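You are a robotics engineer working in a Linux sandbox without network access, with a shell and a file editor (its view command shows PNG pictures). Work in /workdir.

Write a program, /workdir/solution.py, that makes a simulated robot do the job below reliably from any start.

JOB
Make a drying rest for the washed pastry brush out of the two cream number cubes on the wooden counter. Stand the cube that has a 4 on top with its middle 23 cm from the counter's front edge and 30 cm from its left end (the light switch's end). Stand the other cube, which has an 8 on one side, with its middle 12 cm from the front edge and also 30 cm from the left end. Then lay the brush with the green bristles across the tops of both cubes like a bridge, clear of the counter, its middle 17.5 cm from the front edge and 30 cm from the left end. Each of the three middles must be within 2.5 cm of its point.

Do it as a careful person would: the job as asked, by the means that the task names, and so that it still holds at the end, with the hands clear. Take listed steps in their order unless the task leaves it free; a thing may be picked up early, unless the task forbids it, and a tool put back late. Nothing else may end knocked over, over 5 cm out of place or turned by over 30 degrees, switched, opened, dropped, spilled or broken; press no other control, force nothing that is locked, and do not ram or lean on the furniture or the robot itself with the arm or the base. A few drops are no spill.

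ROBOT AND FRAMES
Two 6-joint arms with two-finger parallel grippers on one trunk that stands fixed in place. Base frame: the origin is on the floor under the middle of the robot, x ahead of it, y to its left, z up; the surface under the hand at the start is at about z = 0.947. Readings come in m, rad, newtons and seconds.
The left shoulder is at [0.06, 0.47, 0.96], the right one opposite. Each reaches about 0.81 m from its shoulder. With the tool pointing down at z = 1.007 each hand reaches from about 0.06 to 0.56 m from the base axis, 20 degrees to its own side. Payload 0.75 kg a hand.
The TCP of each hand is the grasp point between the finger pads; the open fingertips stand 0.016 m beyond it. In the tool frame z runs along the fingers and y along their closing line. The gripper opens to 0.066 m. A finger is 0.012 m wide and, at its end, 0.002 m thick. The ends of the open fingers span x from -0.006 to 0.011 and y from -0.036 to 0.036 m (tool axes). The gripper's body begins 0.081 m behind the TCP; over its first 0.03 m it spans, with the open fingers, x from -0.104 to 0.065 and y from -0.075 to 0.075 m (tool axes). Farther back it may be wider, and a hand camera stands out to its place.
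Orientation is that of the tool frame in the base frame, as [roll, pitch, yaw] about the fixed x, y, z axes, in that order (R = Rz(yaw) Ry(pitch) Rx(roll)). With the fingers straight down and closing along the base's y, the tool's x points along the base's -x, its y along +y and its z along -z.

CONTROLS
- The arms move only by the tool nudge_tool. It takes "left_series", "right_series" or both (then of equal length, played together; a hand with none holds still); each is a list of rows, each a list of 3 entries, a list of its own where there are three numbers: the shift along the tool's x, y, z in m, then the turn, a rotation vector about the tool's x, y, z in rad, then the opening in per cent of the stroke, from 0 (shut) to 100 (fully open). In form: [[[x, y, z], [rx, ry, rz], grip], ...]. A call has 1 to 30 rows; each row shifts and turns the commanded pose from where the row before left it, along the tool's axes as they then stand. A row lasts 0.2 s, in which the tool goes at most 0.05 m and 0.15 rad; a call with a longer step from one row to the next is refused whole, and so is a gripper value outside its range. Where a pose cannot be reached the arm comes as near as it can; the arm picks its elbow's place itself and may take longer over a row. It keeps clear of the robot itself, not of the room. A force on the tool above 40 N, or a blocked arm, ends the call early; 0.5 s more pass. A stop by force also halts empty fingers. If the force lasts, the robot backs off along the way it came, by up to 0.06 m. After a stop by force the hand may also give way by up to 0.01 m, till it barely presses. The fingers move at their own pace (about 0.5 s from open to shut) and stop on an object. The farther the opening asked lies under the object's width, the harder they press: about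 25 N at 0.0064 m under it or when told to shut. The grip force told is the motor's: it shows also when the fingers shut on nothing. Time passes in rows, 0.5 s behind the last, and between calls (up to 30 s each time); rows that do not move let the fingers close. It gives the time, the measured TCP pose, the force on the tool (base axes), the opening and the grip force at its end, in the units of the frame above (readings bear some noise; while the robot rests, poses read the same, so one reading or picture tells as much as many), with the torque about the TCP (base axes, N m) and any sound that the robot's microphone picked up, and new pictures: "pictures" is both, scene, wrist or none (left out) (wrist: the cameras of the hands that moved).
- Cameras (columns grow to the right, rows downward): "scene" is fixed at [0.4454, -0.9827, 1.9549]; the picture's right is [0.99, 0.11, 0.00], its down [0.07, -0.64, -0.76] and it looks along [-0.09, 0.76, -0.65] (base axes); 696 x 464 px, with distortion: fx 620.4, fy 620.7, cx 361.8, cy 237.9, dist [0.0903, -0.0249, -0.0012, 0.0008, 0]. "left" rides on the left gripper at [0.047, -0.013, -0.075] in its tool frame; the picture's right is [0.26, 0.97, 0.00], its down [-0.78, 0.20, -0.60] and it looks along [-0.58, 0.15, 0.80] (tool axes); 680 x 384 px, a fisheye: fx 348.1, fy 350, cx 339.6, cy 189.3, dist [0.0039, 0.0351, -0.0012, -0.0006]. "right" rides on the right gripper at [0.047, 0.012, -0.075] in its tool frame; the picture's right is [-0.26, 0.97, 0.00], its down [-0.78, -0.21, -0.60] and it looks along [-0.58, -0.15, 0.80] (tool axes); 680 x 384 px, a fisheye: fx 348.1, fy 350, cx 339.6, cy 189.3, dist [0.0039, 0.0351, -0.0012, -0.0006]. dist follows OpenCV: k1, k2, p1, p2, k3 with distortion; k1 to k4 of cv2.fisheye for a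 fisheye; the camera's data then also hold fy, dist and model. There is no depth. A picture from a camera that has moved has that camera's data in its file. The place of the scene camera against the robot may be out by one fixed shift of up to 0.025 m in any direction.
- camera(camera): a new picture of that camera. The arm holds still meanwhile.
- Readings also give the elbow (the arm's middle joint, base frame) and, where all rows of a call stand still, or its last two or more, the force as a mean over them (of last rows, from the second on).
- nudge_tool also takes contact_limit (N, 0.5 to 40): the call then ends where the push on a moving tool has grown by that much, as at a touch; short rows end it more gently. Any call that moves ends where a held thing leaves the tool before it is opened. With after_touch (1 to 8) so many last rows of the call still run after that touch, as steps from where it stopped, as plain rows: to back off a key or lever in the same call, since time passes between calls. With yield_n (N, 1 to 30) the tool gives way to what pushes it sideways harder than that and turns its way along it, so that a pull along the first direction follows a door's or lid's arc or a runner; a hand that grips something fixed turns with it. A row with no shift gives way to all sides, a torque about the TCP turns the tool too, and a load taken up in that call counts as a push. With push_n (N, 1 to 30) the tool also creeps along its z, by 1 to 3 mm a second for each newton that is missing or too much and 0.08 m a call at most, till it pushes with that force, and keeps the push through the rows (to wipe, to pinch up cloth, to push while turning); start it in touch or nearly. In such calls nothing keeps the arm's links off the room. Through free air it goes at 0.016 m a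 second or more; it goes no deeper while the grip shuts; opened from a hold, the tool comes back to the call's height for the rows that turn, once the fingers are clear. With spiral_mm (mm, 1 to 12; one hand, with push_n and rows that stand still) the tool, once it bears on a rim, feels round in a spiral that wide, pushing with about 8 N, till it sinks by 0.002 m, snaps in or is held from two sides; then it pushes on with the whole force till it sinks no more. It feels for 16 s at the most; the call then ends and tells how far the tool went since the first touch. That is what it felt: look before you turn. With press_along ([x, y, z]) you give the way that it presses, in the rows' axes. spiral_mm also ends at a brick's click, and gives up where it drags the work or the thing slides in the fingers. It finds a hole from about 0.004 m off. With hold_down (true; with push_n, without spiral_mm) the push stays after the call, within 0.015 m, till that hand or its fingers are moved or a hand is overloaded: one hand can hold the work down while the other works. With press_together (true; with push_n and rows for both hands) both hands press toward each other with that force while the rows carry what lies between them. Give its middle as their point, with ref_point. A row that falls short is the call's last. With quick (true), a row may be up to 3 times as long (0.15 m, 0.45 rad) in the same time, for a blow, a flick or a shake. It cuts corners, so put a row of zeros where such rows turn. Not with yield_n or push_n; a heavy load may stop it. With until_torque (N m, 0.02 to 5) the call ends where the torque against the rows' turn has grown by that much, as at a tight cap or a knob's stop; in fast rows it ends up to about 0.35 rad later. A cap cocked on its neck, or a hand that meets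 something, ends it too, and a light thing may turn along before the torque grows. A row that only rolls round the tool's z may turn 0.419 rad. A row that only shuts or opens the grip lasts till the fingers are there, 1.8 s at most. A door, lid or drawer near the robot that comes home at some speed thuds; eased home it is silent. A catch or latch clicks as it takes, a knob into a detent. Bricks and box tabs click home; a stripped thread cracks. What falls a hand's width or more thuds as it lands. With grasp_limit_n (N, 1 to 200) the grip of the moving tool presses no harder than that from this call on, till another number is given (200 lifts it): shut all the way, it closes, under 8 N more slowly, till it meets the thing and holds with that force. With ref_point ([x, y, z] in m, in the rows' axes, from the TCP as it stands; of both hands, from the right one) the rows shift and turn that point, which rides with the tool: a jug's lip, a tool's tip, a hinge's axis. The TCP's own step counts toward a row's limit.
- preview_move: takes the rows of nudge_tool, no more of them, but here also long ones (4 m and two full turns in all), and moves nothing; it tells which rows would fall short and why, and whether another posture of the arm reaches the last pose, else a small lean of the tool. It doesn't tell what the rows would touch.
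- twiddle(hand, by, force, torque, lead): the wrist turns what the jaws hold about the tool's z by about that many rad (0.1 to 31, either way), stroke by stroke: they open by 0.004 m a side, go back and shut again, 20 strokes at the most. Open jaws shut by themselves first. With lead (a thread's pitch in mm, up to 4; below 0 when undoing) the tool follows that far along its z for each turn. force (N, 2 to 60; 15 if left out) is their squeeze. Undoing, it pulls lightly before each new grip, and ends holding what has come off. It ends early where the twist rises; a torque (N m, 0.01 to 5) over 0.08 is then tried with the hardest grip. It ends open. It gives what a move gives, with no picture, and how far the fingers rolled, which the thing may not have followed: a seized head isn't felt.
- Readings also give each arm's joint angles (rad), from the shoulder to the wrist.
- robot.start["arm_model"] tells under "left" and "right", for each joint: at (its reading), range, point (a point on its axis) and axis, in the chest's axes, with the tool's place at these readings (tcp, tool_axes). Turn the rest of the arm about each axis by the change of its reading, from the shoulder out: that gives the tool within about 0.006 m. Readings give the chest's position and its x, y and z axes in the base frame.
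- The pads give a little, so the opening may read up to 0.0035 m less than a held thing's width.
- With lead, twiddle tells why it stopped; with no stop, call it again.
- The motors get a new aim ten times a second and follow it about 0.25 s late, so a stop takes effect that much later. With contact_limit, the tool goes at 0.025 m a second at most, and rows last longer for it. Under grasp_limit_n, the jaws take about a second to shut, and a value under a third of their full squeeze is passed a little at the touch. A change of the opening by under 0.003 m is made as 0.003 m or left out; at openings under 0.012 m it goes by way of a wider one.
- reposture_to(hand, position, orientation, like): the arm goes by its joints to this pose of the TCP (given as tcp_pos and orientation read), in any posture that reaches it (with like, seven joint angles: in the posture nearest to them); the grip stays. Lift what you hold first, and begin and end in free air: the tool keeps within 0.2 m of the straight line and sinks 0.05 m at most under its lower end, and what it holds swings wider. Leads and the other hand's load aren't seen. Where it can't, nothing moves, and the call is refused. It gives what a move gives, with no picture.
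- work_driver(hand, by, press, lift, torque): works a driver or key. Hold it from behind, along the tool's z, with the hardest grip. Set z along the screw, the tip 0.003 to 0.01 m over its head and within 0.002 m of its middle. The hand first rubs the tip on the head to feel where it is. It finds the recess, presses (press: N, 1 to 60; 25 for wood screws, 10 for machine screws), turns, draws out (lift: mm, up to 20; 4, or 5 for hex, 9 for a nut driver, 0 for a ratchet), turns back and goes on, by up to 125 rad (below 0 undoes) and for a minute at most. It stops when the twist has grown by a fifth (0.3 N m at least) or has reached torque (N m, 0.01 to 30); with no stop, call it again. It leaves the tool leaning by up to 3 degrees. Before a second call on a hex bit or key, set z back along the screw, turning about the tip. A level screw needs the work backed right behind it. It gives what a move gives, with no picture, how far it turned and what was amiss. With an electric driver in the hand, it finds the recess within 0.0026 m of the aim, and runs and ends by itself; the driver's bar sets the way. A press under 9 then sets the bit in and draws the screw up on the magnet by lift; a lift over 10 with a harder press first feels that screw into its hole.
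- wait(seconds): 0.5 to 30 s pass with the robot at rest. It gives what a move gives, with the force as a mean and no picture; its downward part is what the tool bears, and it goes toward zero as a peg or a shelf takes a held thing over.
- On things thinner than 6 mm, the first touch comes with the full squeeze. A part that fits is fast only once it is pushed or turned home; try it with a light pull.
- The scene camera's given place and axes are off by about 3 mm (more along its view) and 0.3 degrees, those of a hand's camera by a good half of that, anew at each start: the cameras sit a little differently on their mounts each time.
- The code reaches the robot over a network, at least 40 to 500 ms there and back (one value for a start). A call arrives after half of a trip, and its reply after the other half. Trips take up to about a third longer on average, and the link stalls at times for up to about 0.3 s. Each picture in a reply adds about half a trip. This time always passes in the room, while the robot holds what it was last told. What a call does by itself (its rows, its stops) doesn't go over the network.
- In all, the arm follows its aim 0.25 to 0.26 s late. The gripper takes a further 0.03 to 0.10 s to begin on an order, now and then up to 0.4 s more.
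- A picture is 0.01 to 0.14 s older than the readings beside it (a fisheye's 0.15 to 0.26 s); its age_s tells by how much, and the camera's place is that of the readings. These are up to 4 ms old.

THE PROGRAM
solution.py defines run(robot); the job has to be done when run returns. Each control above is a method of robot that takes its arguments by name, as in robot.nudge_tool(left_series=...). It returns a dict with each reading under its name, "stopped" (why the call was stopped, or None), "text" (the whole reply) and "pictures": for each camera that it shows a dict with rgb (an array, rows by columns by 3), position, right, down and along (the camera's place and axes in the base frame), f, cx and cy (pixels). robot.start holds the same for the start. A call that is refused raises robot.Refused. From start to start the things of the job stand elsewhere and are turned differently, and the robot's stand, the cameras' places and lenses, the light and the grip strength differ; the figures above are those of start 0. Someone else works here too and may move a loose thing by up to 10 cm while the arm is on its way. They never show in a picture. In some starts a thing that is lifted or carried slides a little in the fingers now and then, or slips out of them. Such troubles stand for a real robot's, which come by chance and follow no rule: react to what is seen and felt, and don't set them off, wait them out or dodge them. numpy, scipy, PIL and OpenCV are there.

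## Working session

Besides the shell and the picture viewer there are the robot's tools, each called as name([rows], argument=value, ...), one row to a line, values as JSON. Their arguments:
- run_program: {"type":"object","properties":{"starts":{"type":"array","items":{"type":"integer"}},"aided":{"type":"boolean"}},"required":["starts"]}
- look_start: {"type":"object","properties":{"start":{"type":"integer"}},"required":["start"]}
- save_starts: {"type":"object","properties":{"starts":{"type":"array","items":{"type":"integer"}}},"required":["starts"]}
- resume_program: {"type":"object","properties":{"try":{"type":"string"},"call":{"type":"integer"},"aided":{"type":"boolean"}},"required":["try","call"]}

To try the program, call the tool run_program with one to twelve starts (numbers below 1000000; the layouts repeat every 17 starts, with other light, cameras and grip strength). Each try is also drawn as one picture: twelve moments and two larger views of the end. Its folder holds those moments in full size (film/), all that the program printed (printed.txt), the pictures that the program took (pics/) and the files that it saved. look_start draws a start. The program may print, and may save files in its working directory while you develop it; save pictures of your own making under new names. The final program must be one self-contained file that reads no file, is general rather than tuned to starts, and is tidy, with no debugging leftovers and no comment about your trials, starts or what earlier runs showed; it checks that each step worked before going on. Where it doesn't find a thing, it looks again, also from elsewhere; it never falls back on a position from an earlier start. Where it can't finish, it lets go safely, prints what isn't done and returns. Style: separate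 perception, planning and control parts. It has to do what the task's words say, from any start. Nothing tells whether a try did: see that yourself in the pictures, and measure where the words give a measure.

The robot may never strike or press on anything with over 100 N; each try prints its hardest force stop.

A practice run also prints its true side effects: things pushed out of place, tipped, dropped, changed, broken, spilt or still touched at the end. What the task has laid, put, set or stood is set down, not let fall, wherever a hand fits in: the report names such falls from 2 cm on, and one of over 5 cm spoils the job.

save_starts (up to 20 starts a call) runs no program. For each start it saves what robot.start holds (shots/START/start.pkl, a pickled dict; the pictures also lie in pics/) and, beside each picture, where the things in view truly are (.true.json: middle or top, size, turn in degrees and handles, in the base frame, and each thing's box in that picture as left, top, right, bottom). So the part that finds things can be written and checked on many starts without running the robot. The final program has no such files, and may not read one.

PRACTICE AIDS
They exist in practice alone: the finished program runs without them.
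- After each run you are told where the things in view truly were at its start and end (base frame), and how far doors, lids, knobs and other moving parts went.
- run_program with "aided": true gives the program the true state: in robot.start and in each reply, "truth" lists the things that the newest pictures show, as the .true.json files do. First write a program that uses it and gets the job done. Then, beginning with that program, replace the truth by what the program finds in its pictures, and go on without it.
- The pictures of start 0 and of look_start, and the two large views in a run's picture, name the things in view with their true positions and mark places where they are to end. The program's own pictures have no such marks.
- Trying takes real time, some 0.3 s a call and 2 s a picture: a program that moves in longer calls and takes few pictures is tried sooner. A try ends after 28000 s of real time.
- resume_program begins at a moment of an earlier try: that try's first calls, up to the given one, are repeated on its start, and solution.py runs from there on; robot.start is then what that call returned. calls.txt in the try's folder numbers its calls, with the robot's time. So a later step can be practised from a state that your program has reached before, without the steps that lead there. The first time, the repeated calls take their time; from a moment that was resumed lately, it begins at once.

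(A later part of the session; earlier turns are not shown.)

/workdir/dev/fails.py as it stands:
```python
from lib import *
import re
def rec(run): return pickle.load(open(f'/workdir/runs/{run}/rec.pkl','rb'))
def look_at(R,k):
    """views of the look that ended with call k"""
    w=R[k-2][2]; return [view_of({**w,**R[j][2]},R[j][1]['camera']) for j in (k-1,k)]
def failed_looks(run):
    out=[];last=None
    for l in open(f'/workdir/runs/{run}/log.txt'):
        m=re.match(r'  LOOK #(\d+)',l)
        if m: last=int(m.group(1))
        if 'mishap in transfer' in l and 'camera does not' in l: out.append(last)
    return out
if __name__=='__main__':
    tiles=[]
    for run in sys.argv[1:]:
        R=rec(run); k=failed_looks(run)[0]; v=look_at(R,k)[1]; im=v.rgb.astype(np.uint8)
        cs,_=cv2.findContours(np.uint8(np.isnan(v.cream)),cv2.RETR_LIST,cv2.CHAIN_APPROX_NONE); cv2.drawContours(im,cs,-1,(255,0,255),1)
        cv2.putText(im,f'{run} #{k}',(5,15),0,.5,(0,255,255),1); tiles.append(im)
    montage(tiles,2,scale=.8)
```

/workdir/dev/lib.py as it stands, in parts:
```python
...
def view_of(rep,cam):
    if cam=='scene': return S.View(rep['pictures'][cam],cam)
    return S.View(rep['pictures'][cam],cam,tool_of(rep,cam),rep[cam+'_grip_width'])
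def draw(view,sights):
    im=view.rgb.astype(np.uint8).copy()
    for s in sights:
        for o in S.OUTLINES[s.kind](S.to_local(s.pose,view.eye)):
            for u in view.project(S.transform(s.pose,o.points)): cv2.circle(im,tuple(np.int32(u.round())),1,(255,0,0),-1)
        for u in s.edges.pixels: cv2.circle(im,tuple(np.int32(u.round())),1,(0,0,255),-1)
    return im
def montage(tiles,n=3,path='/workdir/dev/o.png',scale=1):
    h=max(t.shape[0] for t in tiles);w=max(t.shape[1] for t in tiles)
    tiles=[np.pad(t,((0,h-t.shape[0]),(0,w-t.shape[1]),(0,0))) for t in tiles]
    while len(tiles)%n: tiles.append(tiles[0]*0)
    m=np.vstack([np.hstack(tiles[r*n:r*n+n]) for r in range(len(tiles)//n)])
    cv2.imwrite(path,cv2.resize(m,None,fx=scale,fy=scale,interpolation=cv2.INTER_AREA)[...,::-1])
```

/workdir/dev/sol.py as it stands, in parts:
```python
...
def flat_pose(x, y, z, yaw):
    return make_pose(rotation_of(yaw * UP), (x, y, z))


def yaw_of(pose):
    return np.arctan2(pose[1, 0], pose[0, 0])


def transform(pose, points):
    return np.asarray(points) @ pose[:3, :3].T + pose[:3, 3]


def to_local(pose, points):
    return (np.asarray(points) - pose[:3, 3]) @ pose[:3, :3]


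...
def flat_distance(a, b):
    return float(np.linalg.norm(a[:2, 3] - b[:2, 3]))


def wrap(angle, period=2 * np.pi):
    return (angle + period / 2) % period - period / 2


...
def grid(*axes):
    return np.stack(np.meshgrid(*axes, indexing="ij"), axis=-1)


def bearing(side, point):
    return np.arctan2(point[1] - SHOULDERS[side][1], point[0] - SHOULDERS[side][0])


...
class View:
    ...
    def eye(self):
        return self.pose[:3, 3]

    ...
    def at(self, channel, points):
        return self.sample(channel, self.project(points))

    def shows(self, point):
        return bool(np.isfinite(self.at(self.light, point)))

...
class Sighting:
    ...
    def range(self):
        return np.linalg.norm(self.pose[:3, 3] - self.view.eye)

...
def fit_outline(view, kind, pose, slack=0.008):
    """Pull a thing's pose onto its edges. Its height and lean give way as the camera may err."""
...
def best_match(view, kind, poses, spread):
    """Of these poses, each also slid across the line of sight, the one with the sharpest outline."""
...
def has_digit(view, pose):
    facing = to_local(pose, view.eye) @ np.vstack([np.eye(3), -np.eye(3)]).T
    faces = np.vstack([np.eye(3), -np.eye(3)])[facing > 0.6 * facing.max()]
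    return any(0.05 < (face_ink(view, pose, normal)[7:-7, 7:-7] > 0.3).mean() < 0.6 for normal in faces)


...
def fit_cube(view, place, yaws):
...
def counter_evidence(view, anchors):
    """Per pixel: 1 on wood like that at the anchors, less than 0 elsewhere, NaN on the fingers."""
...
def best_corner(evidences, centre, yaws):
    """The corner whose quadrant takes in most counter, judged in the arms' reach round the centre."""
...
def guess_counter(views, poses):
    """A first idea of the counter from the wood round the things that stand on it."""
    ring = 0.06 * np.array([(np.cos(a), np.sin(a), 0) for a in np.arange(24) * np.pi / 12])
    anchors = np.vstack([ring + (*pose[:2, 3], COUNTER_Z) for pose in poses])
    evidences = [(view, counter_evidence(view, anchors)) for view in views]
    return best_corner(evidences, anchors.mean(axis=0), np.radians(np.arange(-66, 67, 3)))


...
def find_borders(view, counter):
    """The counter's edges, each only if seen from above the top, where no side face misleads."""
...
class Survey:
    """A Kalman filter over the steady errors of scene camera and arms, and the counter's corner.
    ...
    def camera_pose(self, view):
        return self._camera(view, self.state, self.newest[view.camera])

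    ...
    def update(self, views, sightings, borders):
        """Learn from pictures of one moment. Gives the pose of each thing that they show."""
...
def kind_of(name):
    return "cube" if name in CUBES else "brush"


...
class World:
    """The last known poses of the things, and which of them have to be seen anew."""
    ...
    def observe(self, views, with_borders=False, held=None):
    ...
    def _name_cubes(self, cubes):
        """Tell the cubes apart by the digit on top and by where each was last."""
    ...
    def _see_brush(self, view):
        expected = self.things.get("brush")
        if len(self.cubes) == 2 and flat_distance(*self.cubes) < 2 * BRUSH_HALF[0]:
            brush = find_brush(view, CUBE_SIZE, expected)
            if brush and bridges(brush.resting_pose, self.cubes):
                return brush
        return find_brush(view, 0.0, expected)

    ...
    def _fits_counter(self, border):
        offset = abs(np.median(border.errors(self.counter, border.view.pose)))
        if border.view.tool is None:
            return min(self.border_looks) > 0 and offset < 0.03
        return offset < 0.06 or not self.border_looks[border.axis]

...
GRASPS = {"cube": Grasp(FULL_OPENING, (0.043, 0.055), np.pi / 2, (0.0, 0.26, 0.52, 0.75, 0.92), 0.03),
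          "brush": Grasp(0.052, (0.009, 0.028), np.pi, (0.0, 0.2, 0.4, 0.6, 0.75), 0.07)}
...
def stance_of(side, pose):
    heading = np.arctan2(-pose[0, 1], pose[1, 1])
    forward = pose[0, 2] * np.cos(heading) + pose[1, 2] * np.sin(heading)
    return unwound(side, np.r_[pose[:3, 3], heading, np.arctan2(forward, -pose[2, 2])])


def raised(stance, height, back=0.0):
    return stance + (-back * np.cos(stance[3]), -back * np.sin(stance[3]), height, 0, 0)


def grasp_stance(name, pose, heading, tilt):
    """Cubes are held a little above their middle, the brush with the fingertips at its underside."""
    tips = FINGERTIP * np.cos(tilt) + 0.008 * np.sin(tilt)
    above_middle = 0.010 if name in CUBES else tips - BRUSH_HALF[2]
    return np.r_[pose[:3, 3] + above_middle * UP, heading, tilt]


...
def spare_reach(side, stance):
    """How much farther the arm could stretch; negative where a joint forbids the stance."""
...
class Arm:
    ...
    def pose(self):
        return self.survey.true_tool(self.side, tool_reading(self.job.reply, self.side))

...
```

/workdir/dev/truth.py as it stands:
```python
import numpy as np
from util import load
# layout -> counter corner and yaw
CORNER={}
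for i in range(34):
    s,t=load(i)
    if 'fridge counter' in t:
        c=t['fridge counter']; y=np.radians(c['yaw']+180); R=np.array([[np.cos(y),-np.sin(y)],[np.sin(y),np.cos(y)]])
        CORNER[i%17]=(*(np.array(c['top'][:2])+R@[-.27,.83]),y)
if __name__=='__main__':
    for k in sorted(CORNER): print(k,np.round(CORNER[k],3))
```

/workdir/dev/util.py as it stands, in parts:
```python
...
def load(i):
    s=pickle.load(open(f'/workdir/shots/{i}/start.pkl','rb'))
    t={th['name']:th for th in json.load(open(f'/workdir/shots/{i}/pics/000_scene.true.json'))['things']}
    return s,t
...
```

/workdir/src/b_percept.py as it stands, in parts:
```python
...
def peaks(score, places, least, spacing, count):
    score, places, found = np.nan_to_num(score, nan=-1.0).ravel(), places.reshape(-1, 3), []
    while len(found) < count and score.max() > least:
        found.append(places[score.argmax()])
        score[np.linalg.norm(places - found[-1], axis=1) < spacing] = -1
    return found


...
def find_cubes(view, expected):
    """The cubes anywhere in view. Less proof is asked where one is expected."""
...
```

```bash
cd /workdir && cat > dev/t6.py <<'E'
from lib import *
from t3 import CORNER
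for i in range(17):
    s,t=load(i); W=S.World(); x,y,a=CORNER[i]; W.survey.counter=S.flat_pose(x,y,.947,a)
    o='%2d c(%.2f,%.2f)'%(i,x,y)
    for n,k in (('four','left date cube'),('eight','right date cube'),('brush','pastry brush')):
        W.things[n]=S.flat_pose(*t[k]['centre'],np.radians(t[k]['yaw']+180))
    for n,p in W.things.items():
        best={}
        for side in S.SIDES:
            for tilt in np.radians(np.arange(0,60,2)):
                ok=[h for h in S.yaw_of(p)+np.arange(0,6.2,S.GRASPS[S.kind_of(n)].symmetry) if abs(S.wrap(h-S.bearing(side,p[:3,3])))<1.9 and min(S.spare_reach(side,S.grasp_stance(n,p,h,tilt)),S.spare_reach(side,S.raised(S.grasp_stance(n,p,h,tilt),.035)))>0.005]
                if ok: best[side[0]]=round(np.degrees(tilt)); break
        o+='  %s (%.2f,%5.2f,%4.0f) %-20s'%(n[0],*p[:2,3],np.degrees(S.yaw_of(p)),best)
    print(o)
print([(j['range']) for j in s['arm_model']['left']['joints']] if 'joints' in s['arm_model']['left'] else s['arm_model']['left'])
E
python dev/t6.py; grep -n "LOOK\|TRANSFER\|Error\|line " runs/008_start4/log.txt | cut -c1-170 | head -30; tail -12 runs/008_start2/log.txt | cut -c1-170
```

```text
 0 c(0.25,0.43)  f (0.50, 0.27,  51) {'l': 0}              e (0.48,-0.21, -39) {'r': 0}              b (0.42,-0.10,  -0) {'r': 0}            
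 1 c(0.25,0.63)  f (0.44, 0.49, -13) {'l': 0}              e (0.42,-0.01,-178) {'l': 26, 'r': 22}    b (0.36, 0.19,  -0) {'l': 0}            
 2 c(0.25,0.53)  f (0.51, 0.38,  10) {'l': 0}              e (0.49,-0.04,  10) {'l': 48, 'r': 28}    b (0.46, 0.07,  -0) {'l': 14}           
 3 c(0.25,0.53)  f (0.54, 0.37,  86) {'l': 0}              e (0.50,-0.06,-121) {'l': 46, 'r': 20}    b (0.42, 0.07,  -0) {'l': 4}            
 4 c(0.30,0.48)  f (0.63, 0.33,  36) {'l': 22}             e (0.57, 0.01,  65) {'l': 48, 'r': 54}    b (0.52, 0.12,  -0) {'l': 16}           
 5 c(0.25,0.58)  f (0.50, 0.40,-161) {'l': 0}              e (0.48, 0.03,  96) {'l': 30, 'r': 48}    b (0.40, 0.13,  -0) {'l': 0}            
 6 c(0.30,0.53)  f (0.59, 0.34, -21) {'l': 6}              e (0.53,-0.14, 167) {'r': 16}             b (0.46, 0.09,  -0) {'l': 8}            
 7 c(0.25,0.58)  f (0.52, 0.43,-135) {'l': 0}              e (0.46,-0.08,-127) {'l': 44, 'r': 10}    b (0.37, 0.16,  -0) {'l': 0}            
 8 c(0.25,0.63)  f (0.53, 0.44,   0) {'l': 0}              e (0.50,-0.09, -76) {'l': 58, 'r': 16}    b (0.48, 0.12,  -0) {'l': 6}            
 9 c(0.25,0.53)  f (0.52, 0.35,  32) {'l': 0}              e (0.49,-0.01, 174) {'l': 42, 'r': 36}    b (0.44, 0.11,  -0) {'l': 0}            
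10 c(0.25,0.53)  f (0.52, 0.38,  83) {'l': 0}              e (0.49,-0.03,-111) {'l': 42, 'r': 28}    b (0.41, 0.08,  -0) {'l': 0}            
11 c(0.25,0.53)  f (0.52, 0.36, -93) {'l': 0}              e (0.49,-0.14,-172) {'r': 6}              b (0.47, 0.13,  -0) {'l': 0}            
12 c(0.01,0.76)  f (0.29, 0.82, -40) {'l': 0}              e (0.60, 0.46,  69) {'l': 4}              b (0.46, 0.47,  45) {'l': 0}            
13 c(0.25,0.53)  f (0.47, 0.34,-173) {'l': 0}              e (0.41,-0.03,-122) {'l': 26, 'r': 10}    b (0.40, 0.06,  -0) {'l': 0, 'r': 52}   
14 c(0.30,0.53)  f (0.54, 0.35, -26) {'l': 0}              e (0.50,-0.03, 132) {'l': 38, 'r': 26}    b (0.40, 0.15,  -0) {'l': 0}            
15 c(0.25,0.53)  f (0.45, 0.35,  54) {'l': 0}              e (0.41,-0.16, 156) {'r': 0}              b (0.40, 0.10,  -0) {'l': 0}            
16 c(0.25,0.58)  f (0.48, 0.41,   9) {'l': 0}              e (0.44, 0.04, -70) {'l': 14, 'r': 38}    b (0.39, 0.18,  -0) {'l': 0}            
{'at': [0.32742, -0.35517, 0.0, 1.53624, 0.0014, 1.96803, 0.3276], 'range': [[-3.05433, 3.05433], [-1.81514, 1.22173], [0.0, 0.0], [0.03491, 3.10669], [-3.05433, 3.05433], [-1.8326, 2.19911], [-3.05433, 3.05433]], 'point': [[0.06, 0.47, -0.048], [0.06, 0.47, 0.0], [0.06, 0.47, 0.0], [0.0141, 0.4856, 0.302], [0.1893, 0.4261, 0.378], [0.2768, 0.3964, 0.416], [0.2761, 0.3965, 0.3112]], 'axis': [[0.0, 0.0, -1.0], [0.3216, 0.9469, 0.0], [0.0, 0.0, 0.0], [0.3216, 0.9469, 0.0], [-0.8759, 0.2975, -0.38], [0.3221, 0.9467, -0.0012], [0.0074, -0.0012, 1.0]], 'slides': [False, False, False, False, False, False, False], 'tcp': [0.2754, 0.3966, 0.2162], 'tool_axes': [[-1.0, -0.0005, 0.0066], [-0.0005, 1.0, 0.0012], [-0.0066, 0.0012, -1.0]]}
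1:  LOOK #0 f:s (630,-325) e[ 3 -3  0] e:s (575,-10) e[0 1 0] b:s (522,-118) e[ 3  1 -1] | corner 0 0 0.0 [0, 0] []
3:  LOOK #4 f:s (251,106) e[ 3 -2  0] e:s (230,426) e[0 1 0] b:s (166,325) e[ 2  1 -1] | corner 392 459 -6.2 [1, 0] []
5:  LOOK #8 f:ls (198,151) e[-4 -2  0] e:s (151,468) e[-8  1  0] b:s (95,361) e[-5  1 -1] | corner 428 482 -1.4 [1, 1] []
7:  LOOK #12 f:ls (186,153) e[-3 -1  0] e:ls (150,475) e[-6  0  0] b:ls (89,369) e[-5  0 -1] | corner 447 491 -3.3 [1, 1] []
10:  LOOK #17 f:s (179,156) e[-3 -1  0] e:s (140,475) e[-6  2  0] b:s (79,369) e[-6  2 -1] | corner 453 492 -2.9 [1, 2] []
13:  LOOK #22 e:ls (137,476) e[-6  0  0] f:ls (178,155) e[-2  0  0] b:ls (78,370) e[-5  1 -1] | corner 454 491 -2.7 [1, 2] []
14:TRANSFER eight left t53 h-27>-48 goal=False end [ 0.54  -0.013  0.972]
16:  LOOK #26 f:s (178,155) e[-2  0  0] e:s (137,475) e[-6  1  0] b:s (80,370) e[-3  1 -1] | corner 454 491 -2.7 [1, 2] []
21:  LOOK #31 e:ls (117,474) e[-1  5  0] f:s (163,156) e[2 2 0] b:s (61,367) e[ 2  5 -1] | corner 471 491 -1.8 [1, 2] []
22:TRANSFER four left t53 h-55>-32 goal=True end [0.692 0.184 0.972]
24:  LOOK #35 e:s (115,474) e[1 8 0] f:ls (164,156) e[6 5 0] b:s (60,367) e[ 5  8 -1] | corner 472 493 -1.3 [1, 2] []
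26:  LOOK #39 f:ls (164,155) e[8 8 0] e:s (112,472) e[ 4 11  0] b:ls (57,364) e[ 6 11 -1] | corner 473 493 -0.7 [1, 2] []
29:  File "solution.py", line 1526, in run
32:  File "solution.py", line 1471, in run
35:  File "solution.py", line 1288, in carry_out
38:  File "solution.py", line 1518, in g
41:  File "solution.py", line 1365, in transfer
43:  File "solution.py", line 1413, in reach_for
46:  File "solution.py", line 1379, in aim
49:  File "solution.py", line 1323, in look
52:  File "solution.py", line 1504, in _obs
55:  File "solution.py", line 771, in observe
58:  File "solution.py", line 498, in find_cubes
61:  File "solution.py", line 476, in cube_candidates
63:  File "solution.py", line 171, in at
66:  File "solution.py", line 166, in sample
                 ~~~~~~~~~~~~~~~^^^^^^
  File "solution.py", line 476, in cube_candidates
    inside = view.at(view.cream, disc_points(view, places, (0.012, 0.022)))
  File "solution.py", line 171, in at
    return self.sample(channel, self.project(points))
           ~~~~~~~~~~~^^^^^^^^^^^^^^^^^^^^^^^^^^^^^^^
  File "solution.py", line 166, in sample
    values = cv2.remap(channel, padded, None, cv2.INTER_LINEAR,
                       borderMode=cv2.BORDER_CONSTANT, borderValue=np.nan)
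cv2.error: OpenCV(4.12.0) /io/opencv/modules/imgproc/src/imgwarp.cpp:1703: error: (-215:Assertion failed) !_map1.empty() in function 'remap'
```

```bash
cd /workdir && rm -f dev/o.png && cat > dev/t7.py <<'E'
from fails import *
run=sys.argv[1]; R=rec(run); tiles=[]
for k in map(int,sys.argv[2:]):
    vs=look_at(R,k) if k else [view_of(R[0][2],'scene'),view_of(R[0][2],'left')]
    for v in (vs if not k else vs[1:]):
        im=v.rgb.astype(np.uint8); cv2.putText(im,f'{run} #{k}',(5,15),0,.5,(0,255,255),1); tiles.append(im)
        tiles.append(np.repeat(np.uint8(np.clip(128+v.tint*2500,0,255))[...,None],3,2)*np.uint8(np.dstack([v.is_wood*0+1,v.is_wood,v.is_wood])))
montage(tiles,4,scale=.6)
E
python dev/t7.py 008_start4 0 4 8 12 17 && head -14 runs/008_start4/log.txt | cut -c1-150
```

```text
  LOOK #0 f:s (630,-325) e[ 3 -3  0] e:s (575,-10) e[0 1 0] b:s (522,-118) e[ 3  1 -1] | corner 0 0 0.0 [0, 0] []
    #1 t6 l n20 d491 read [ 349.3  242.2 1102. ] h86 t1 F[-12.7, 12.0, -11.9] w65.9 
  LOOK #4 f:s (251,106) e[ 3 -2  0] e:s (230,426) e[0 1 0] b:s (166,325) e[ 2  1 -1] | corner 392 459 -6.2 [1, 0] []
    #5 t12 l n19 d240 read [ 535.6  389.9 1087. ] h-7 t0 F[-28.8, 4.4, -16.2] w65.9 
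  LOOK #8 f:ls (198,151) e[-4 -2  0] e:s (151,468) e[-8  1  0] b:s (95,361) e[-5  1 -1] | corner 428 482 -1.4 [1, 1] []
    #9 t18 l n15 d101 read [ 479.4  311.1 1080.1] h-80 t0 F[26.4, -8.7, 11.5] w65.9 
  LOOK #12 f:ls (186,153) e[-3 -1  0] e:ls (150,475) e[-6  0  0] b:ls (89,369) e[-5  0 -1] | corner 447 491 -3.3 [1, 1] []
    #13 t27 l n30 d64 read [ 475.8  255.2 1119. ] h80 t-1 F[-25.7, 12.5, -18.9] w65.9 
    #14 t29 l n4 d2 read [ 475.6  252.3 1120.2] h85 t-1 F[-18.2, 10.0, -11.8] w65.9 
  LOOK #17 f:s (179,156) e[-3 -1  0] e:s (140,475) e[-6  2  0] b:s (79,369) e[-6  2 -1] | corner 453 492 -2.9 [1, 2] []
    #18 t38 l n30 d78 read [ 497.7  315.2 1080.1] h-76 t3 F[21.8, -8.2, 7.5] w65.9 
    #19 t39 l n3 d2 read [ 498.3  316.9 1080.3] h-79 t4 F[20.6, -7.3, 6.6] w65.9 
  LOOK #22 e:ls (137,476) e[-6  0  0] f:ls (178,155) e[-2  0  0] b:ls (78,370) e[-5  1 -1] | corner 454 491 -2.7 [1, 2] []
TRANSFER eight left t53 h-27>-48 goal=False end [ 0.54  -0.013  0.972]
```

View /workdir/dev/o.png

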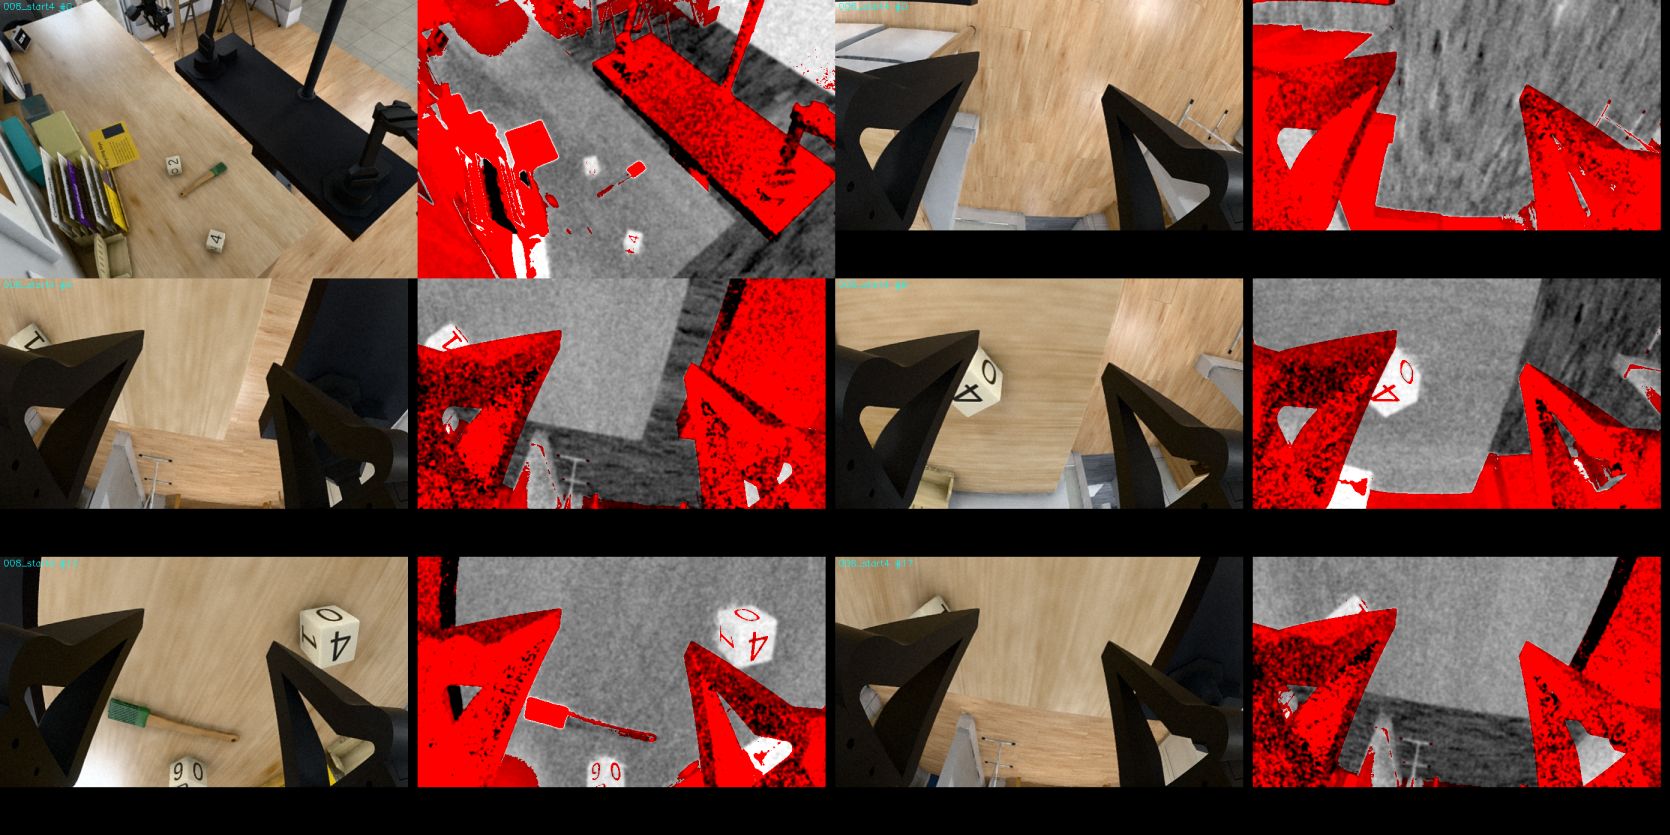

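```bash
cd /workdir && cat > dev/t8.py <<'E'
from fails import *
run=sys.argv[1]; R=rec(run); W=S.World()
vs=[view_of(R[0][2],c) for c in R[0][2]['pictures']]; W.observe(vs)
W.survey.counter=S.guess_counter(vs,W.things.values())
def show(t): c=W.counter; print(t,c[:2,3].round(3),np.degrees(S.yaw_of(c)).round(1),W.border_looks)
show('guess')
for k in map(int,sys.argv[2:]):
    vs=look_at(R,k)
    for v in vs:
        v.pose=W.survey.camera_pose(v)
        anchors = S.transform(W.counter, S.grid(np.arange(0.04, 0.3, 0.02), np.arange(-0.6, -0.04, 0.02), [0]))
        ev=S.counter_evidence(v,anchors)
        if v.tool is not None:
            c=S.best_corner([(v, ev)], S.transform(W.counter, (0.12, -0.12, 0)),S.yaw_of(W.counter) + np.radians(np.arange(-30, 31, 2.5))); print('  best',c[:2,3].round(3),np.degrees(S.yaw_of(c)).round(1),'eye',v.eye.round(3))
        for b in S.find_borders(v,W.counter):
            p=v.eye+(r:=b.rays@v.pose[:3,:3].T)*(.947-v.eye[2])/r[:,2:]
            print('  ',v.camera,b.axis,len(p),p[0,:2].round(3),p[-1,:2].round(3),W._fits_counter(b))
    W.observe(vs,True); show(k)
E
python dev/t8.py 008_start4 4 8 12 17 22
```

```text
guess [0.3   0.481] 0.0 [0, 0]
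   scene 0 61 [0.306 0.466] [ 0.301 -0.118] False
  best [0.465 0.924] -15.0 eye [0.358 0.193 1.177]
   left 0 10 [0.437 0.841] [0.42  0.688] True
4 [0.392 0.459] -6.2 [1, 0]
  best [0.49  0.466] 3.8 eye [0.487 0.383 1.163]
   left 1 25 [0.505 0.47 ] [0.825 0.478] True
8 [0.428 0.482] -1.4 [1, 1]
  best [0.262 0.308] 21.1 eye [0.462 0.355 1.161]
12 [0.447 0.491] -3.3 [1, 1]
  best [0.298 0.47 ] -3.3 eye [0.478 0.203 1.198]
   left 0 19 [0.288 0.327] [0.277 0.184] False
   left 1 29 [0.369 0.471] [0.592 0.452] True
17 [0.453 0.492] -2.9 [1, 2]
  best [0.274 0.296] 22.1 eye [0.481 0.362 1.159]
22 [0.454 0.491] -2.7 [1, 2]
```

```bash
cd /workdir && for i in 1 9 10; do grep -n -B5 -A3 "the force on the tool changed" runs/008_start$i/log.txt | grep -v "^.*!!" | head -10 | cut -c1-330; echo; done; grep -ho "F\[[^]]*\]" runs/008_*/log.txt | python -c "
import sys,numpy as np
F=np.array([eval(l[1:]) for l in sys.stdin]); n=np.linalg.norm(F,axis=1); print(len(n),np.percentile(n,[50,90,99,100]))"
```

```text
65-    #87 t124 l n10 d72 read [ 422.6   98.4 1063.1] h-94 t37 F[-16.5, 9.4, -7.5] w66.0 
66-  LOOK #90 e:ls (169,650) e[ 4 -2  0] b:s (110,451) e[ 7 -1 -1] | corner 257 636 0.1 [2, 3] []
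67-    #91 t128 l n4 d57 read [ 422.2   56.8 1025.8] h-95 t36 F[-15.0, 13.5, -5.0] w66.0 
68-  LOOK #94 e:ls (169,650) e[ 4 -2  0] b:s (110,451) e[ 7 -1 -1] | corner 257 637 0.1 [2, 3] []
69-    #95 t132 l n1 d4 read [ 421.7   52.5 1027.1] h-95 t36 F[5.4, -3.4, 5.6] w66.0 
70:    #96 t136 l n8 d79 read [420.3   1.2 978.3] h-95 t36 F[7.8, -8.2, 1.0] w66.0 stopped in row 7 (left hand): the force on the tool changed by as much as was asked; the commanded pose now lies on the row's line, as far along as the tool got stopped in row 7 (left hand): the force on the tool changed by as much as was asked; t
72-WITHDRAW 
73-    #97 t136 l n1 d0 read [421.    2.  978.2] h-95 t36 F[9.8, -11.4, 2.1] w66.0 
74-    #98 t140 l n13 d183 read [ 417.5  160.  1067.6] h-95 t36 F[15.0, -9.9, 2.8] w66.0 
--

65-    #82 t132 l n3 d54 read [ 349.     8.2 1070.9] h-5 t52 F[-4.0, 12.7, -6.5] w66.1 
66-  LOOK #85 f:ls (231,302) e[-2 -1  0] e:ls (237,542) e[-3 -2  0] b:ls (193,428) e[-2 -2 -1] | corner 247 533 0.3 [2, 3] []
67-    #86 t138 l n5 d71 read [ 409.    -2.8 1038.3] h-5 t52 F[-9.7, 18.6, -4.4] w66.1 
68-    #87 t139 l n1 d7 read [ 409.6   -3.8 1034.8] h-5 t52 F[1.4, -5.8, 6.4] w66.1 
69-  LOOK #90 f:ls (231,302) e[-3  0  0] e:ls (237,542) e[-3 -1  0] b:ls (192,428) e[-3 -1 -1] | corner 247 533 0.3 [2, 3] []
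70:    #91 t144 l n10 d94 read [ 411.1   -5.  1025.4] h-5 t52 F[3.1, -7.0, 0.2] w66.1 stopped in row 3 (left hand): the force on the tool changed by as much as was asked; the commanded pose now lies on the row's line, as far along as the tool got stopped in row 3 (left hand): the force on the tool changed by as much as was asked
72-WITHDRAW 
73-    #92 t145 l n1 d0 read [ 411.1   -5.  1025.4] h-5 t52 F[2.7, -5.9, 0.6] w66.1 
74-    #93 t149 l n15 d218 read [ 214.3   15.1 1110.8] h-5 t52 F[1.6, -2.9, -7.1] w66.1 
--

90-    #112 t143 l n5 d61 read [ 431.9   -2.6 1029. ] h-17 t42 F[-11.2, 17.2, -4.8] w66.0 
91-  LOOK #115 f:s (229,305) e[-2  1  0] e:ls (244,561) e[-1  1  0] b:s (157,454) e[ 0  3 -1] | corner 251 536 -0.1 [2, 3] []
92-    #116 t146 l n1 d3 read [ 433.7   -6.8 1022.9] h-20 t42 F[7.2, -14.9, 4.5] w66.0 
93-    #117 t147 l n1 d9 read [ 433.6   -5.7 1020.6] h-22 t42 F[12.4, -21.1, 3.4] w66.0 
94-    #118 t147 l n1 d11 read [ 434.1   -3.3 1030.7] h-21 t43 F[12.8, -19.0, 3.4] w66.0 
95:    #119 t150 l n8 d78 read [ 461.4  -13.7 1018.5] h-21 t43 F[11.9, -16.0, 4.0] w66.0 stopped in row 5 (left hand): the force on the tool changed by as much as was asked; the commanded pose now lies on the row's line, as far along as the tool got stopped in row 5 (left hand): the force on the tool changed by as much as was as
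97-WITHDRAW 
98-    #120 t151 l n1 d0 read [ 461.2  -13.7 1018.3] h-21 t43 F[10.8, -15.6, 4.4] w66.0 
99-    #121 t154 l n13 d187 read [ 312.1   50.7 1110.3] h-21 t43 F[7.5, -16.6, 4.5] w66.0 

947 [13.81086529 20.86403433 26.18912876 34.26295375]
```

```bash
cd /workdir && cat > dev/cache.py <<'E'
"""replay the looks of aided runs; cache survey snapshots with the truth"""
from fails import *
from t3 import CORNER
import copy, os
TRUE={"four":"left date cube","eight":"right date cube","brush":"pastry brush"}
def build(run):
    R=rec(run); W=S.World(); lay=int(run.split('start')[1])%17; x,y,a=CORNER[lay]; W.survey.counter=S.flat_pose(x,y,.947,a); W.border_looks=[2,2]
    truth={}; out=[]; upto=0; move=None; stage=0; held=None
    for l in open(f'/workdir/runs/{run}/log.txt'):
        if l.startswith('TRANSFER'): move=l.split()[1:3]; stage=0
        if l.startswith(('WITHDRAW','FINAL')): move=None; held=None
        if l.startswith('TAKE'): held=move[0]
        if l.startswith('SET_DOWN'): held=None; stage=9
        m=re.match(r'  LOOK #(\d+)',l)
        if not m: continue
        k=int(m.group(1))
        for j in range(upto,k+1):
            for t in R[j][2].get('truth') or []: truth[t['name']]=t
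        upto=k
        T={n:S.flat_pose(*truth[v]['centre'],np.radians(truth[v]['yaw']+180)) for n,v in TRUE.items()}
        vs=look_at(R,k) if k else [view_of(R[0][2],c) for c in R[0][2]['pictures']]
        W.things=dict(T)
        out.append(dict(k=k,move=move,stage=stage,held=held,T=T,survey=copy.deepcopy(W.survey.__dict__))); stage+=1
        try: W.observe(vs,False,held)
        except Exception as e: pass
    pickle.dump(out,open(f'/workdir/runs/{run}/cache.pkl','wb'))
def cached(run):
    R=rec(run)
    for c in pickle.load(open(f'/workdir/runs/{run}/cache.pkl','rb')):
        if c['k']:
            sv=S.Survey(); sv.__dict__.update(c['survey'])
            def views(c=c,sv=sv):
                vs=look_at(R,c['k'])
                for v in vs: v.pose=sv.camera_pose(v)
                return vs
            yield c,views
if __name__=='__main__':
    for run in sys.argv[1:]: build(run)
E
(time (ls runs | grep -E "^008" | xargs -P2 -n1 python dev/cache.py)) 2>&1 | tail -5
```

```text
real	3m18.125s
user	5m47.658s
sys	0m12.803s
```

```bash
cd /workdir && cat > dev/t9.py <<'E'
from cache import *
runs=sorted(r for r in os.listdir('/workdir/runs') if os.path.exists(f'/workdir/runs/{r}/cache.pkl') and r.startswith(sys.argv[1]))
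seen=set(); tiles=[]; n=0; bad=0
for run in runs:
    for c,views in cached(run):
        if not c['move'] or c['held'] or c['move'][0]=='brush': continue
        name=c['move'][0]; key=(run,name,c['stage'],c['move'][1])
        if key in seen: continue
        seen.add(key)
        v=views()[1]; T=c['T'][name]; tilt=np.degrees(S.stance_of(v.camera,v.tool)[4])
        ok=S.fit_cube(v,T[:3,3],S.yaw_of(T)+np.radians([-8,0,8])) if v.shows(T[:3,3]) else None
        n+=1
        if ok and ok.support>.78 and S.flat_distance(ok.pose,T)<.012: continue
        bad+=1
        try: s=S.fit_outline(v,'cube',S.best_match(v,'cube',[S.flat_pose(*T[:3,3],S.yaw_of(T)+a) for a in np.radians([-8,0,8])],.016))
        except Exception as e: s=None
        txt='%s #%d st%d t%.0f '%(run[4:],c['k'],c['stage'],tilt)+('v%.2f s%.2f d%d e%.0f'%(s.visible,s.support,S.has_digit(v,s.pose),1e3*S.flat_distance(s.pose,T)) if s else 'None')
        print(txt); im=draw(v,[s] if s else []); cv2.putText(im,txt,(5,20),0,.7,(0,255,255),2); tiles.append(im)
print(n,bad); montage(tiles[:16],4,scale=.62)
E
rm -f dev/o.png; time python dev/t9.py 008
```

```text
start0 #65 st2 t51 None
start1 #59 st1 t37 v0.98 s0.77 d1 e4
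start1 #63 st2 t36 v0.48 s0.42 d1 e24
start10 #55 st0 t54 v0.67 s0.72 d0 e8
start10 #93 st2 t53 v0.81 s0.59 d1 e8
start11 #62 st1 t35 v1.00 s0.83 d1 e13
start3 #57 st0 t52 v0.67 s0.53 d0 e11
start4 #26 st0 t52 v0.74 s0.35 d1 e21
start4 #35 st0 t55 v1.00 s0.78 d1 e11
start5 #65 st2 t45 None
start6 #51 st9 t32 v1.00 s1.00 d1 e13
start6 #100 st0 t44 v1.00 s1.00 d1 e17
start6 #104 st1 t45 v0.96 s1.00 d1 e17
start6 #108 st2 t45 v0.80 s0.77 d1 e13
start7 #58 st0 t54 v0.78 s0.71 d1 e3
start8 #61 st0 t29 v1.00 s0.74 d1 e9
start9 #59 st0 t54 v0.69 s1.00 d0 e10
start9 #76 st2 t52 None
89 18
real	0m7.461s
user	0m7.290s
sys	0m0.349s
```

View /workdir/dev/o.png

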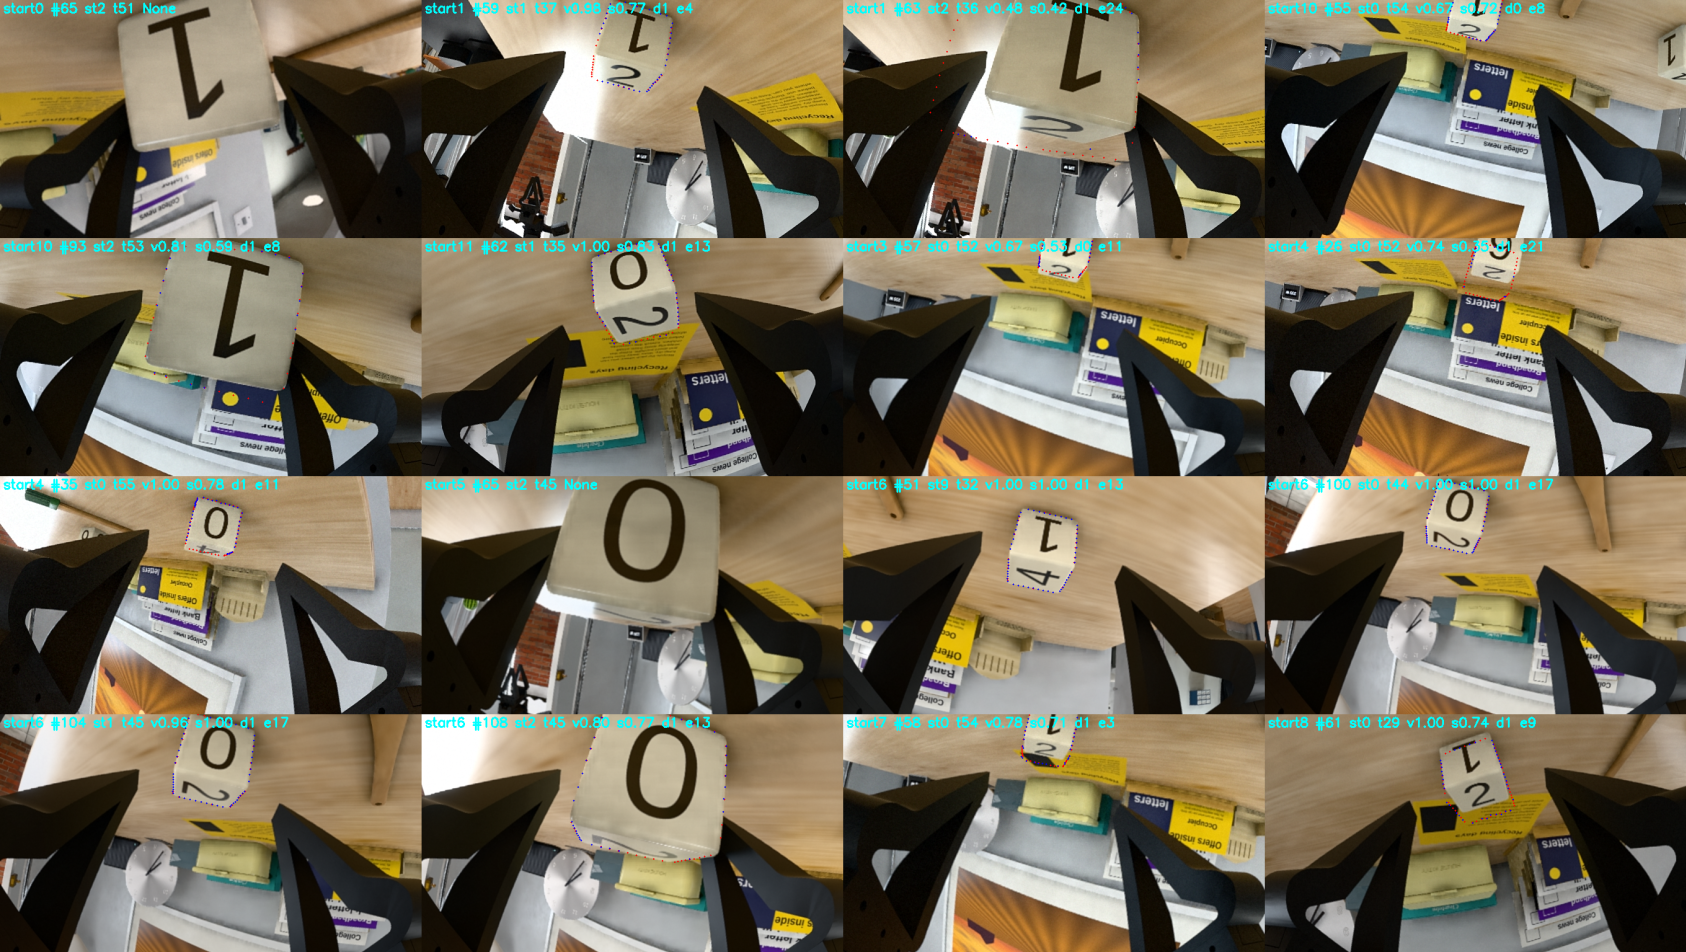

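```bash
cd /workdir && cat > dev/t10.py <<'E'
from cache import *
rows=[]
for run in ['008_start%d'%i for i in range(12)]:
    for i,(c,views) in enumerate(cached(run)):
        if i%3 or c['held']: continue
        for v in views():
            smooth = cv2.GaussianBlur(v.rgb, (0, 0), 0.7) + 4
            red, green, blue = cv2.split(smooth)
            woody = (blue < 0.9 * red) & (blue > 0.4 * red) & (red > 70) & (green < red)
            L=np.float32(np.log(smooth/np.median(smooth[woody],axis=0))); br=np.ascontiguousarray(L[...,2]-L[...,0])
            for name in S.CUBES:
                T=c['T'][name]
                if not v.shows(T[:3,3]): continue
                try: s=S.fit_cube(v,T[:3,3],S.yaw_of(T)+np.radians([-8,0,8]))
                except Exception: continue
                if not s or s.support<.85: continue
                for n in np.vstack([np.eye(3),-np.eye(3)]):
                    e=S.to_local(s.pose,v.eye)-n*.025
                    if e@n<.35*np.linalg.norm(e): continue
                    a=np.roll(abs(n),1); b=np.cross(n,a)
                    P=S.transform(s.pose,[n*.025+a*x+b*y for x in(-.018,.018) for y in (-.018,0,.018)])
                    rows.append((v.tool is not None,n[2]>.5,np.nanmedian(v.at(v.cream,P)),np.nanmedian(v.at(br,P)),np.nanmedian(v.at(np.ascontiguousarray(v.rgb.min(2)),P))))
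A=np.array(rows,float); A=A[np.isfinite(A).all(1)]
for w in (0,1):
  for t in (0,1):
    B=A[(A[:,0]==w)&(A[:,1]==t)]; print(w,t,len(B),*[np.percentile(x,[1,10,50,90,99]).round(3) for x in (B[:,2],B[:,3],B[:,2]-.3*B[:,3],B[:,4])])
E
python dev/t10.py 2>/dev/null
```

```text
0 0 273 [0.041 0.049 0.065 0.08  0.084] [0.018 0.101 0.207 0.294 0.324] [-0.021 -0.011  0.006  0.021  0.037] [ 67.34   87.492 118.949 163.796 186.493]
0 1 256 [0.058 0.061 0.078 0.087 0.093] [0.227 0.236 0.287 0.316 0.388] [-0.034 -0.014 -0.009 -0.001  0.004] [ 79.216 143.34  158.336 197.437 203.713]
1 0 108 [0.029 0.043 0.055 0.066 0.074] [0.014 0.149 0.204 0.233 0.251] [-0.03  -0.018 -0.002  0.007  0.053] [ 60.995 105.729 138.318 169.354 179.338]
1 1 58 [0.047 0.058 0.067 0.075 0.081] [0.012 0.198 0.259 0.284 0.328] [-0.028 -0.016 -0.01   0.001  0.071] [ 21.241 120.536 158.641 185.588 202.846]
```

```bash
cd /workdir && sed -i 's/while len(found) < count and score.max() > least:/while len(found) < count and score.max(initial=-1.0) > least:/' src/b_percept.py && cat > dev/t12.py <<'E'
from cache import *
tiles=[]
for a in sys.argv[1:]:
    run,k,name=a.split(':'); k=int(k)
    c,views=next(x for x in cached(run) if x[0]['k']==k)
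    W=S.World(); W.survey.__dict__.update(c['survey']); W.things=dict(c['T']); W.border_looks=[2,2]
    best=None
    for v in views():
        found=W._name_cubes(S.find_cubes(v,W.cubes)); found['brush']=W._see_brush(v)
        s=found.get(name)
        if s:
            e=S.flat_distance(s.resting_pose,c['T'][name])+.1*abs(S.wrap(S.yaw_of(s.pose)-S.yaw_of(c['T'][name]),np.pi/2))
            if best is None or e>best[0]: best=(e,s)
    if best:
        s=best[1]; im=draw(s.view,[s]); cv2.putText(im,'%s v%.2f s%.2f n%d'%(a[4:],s.visible,s.support,len(s.edges.points)),(5,20),0,.7,(0,255,255),2); tiles.append(im)
montage(tiles,3,scale=.8)
E
rm -f dev/o.png; python dev/t12.py 008_start0:82:brush 008_start3:67:brush 008_start4:39:brush 008_start6:61:brush 008_start8:12:four 008_start9:68:brush
```

```text
(no output)
```

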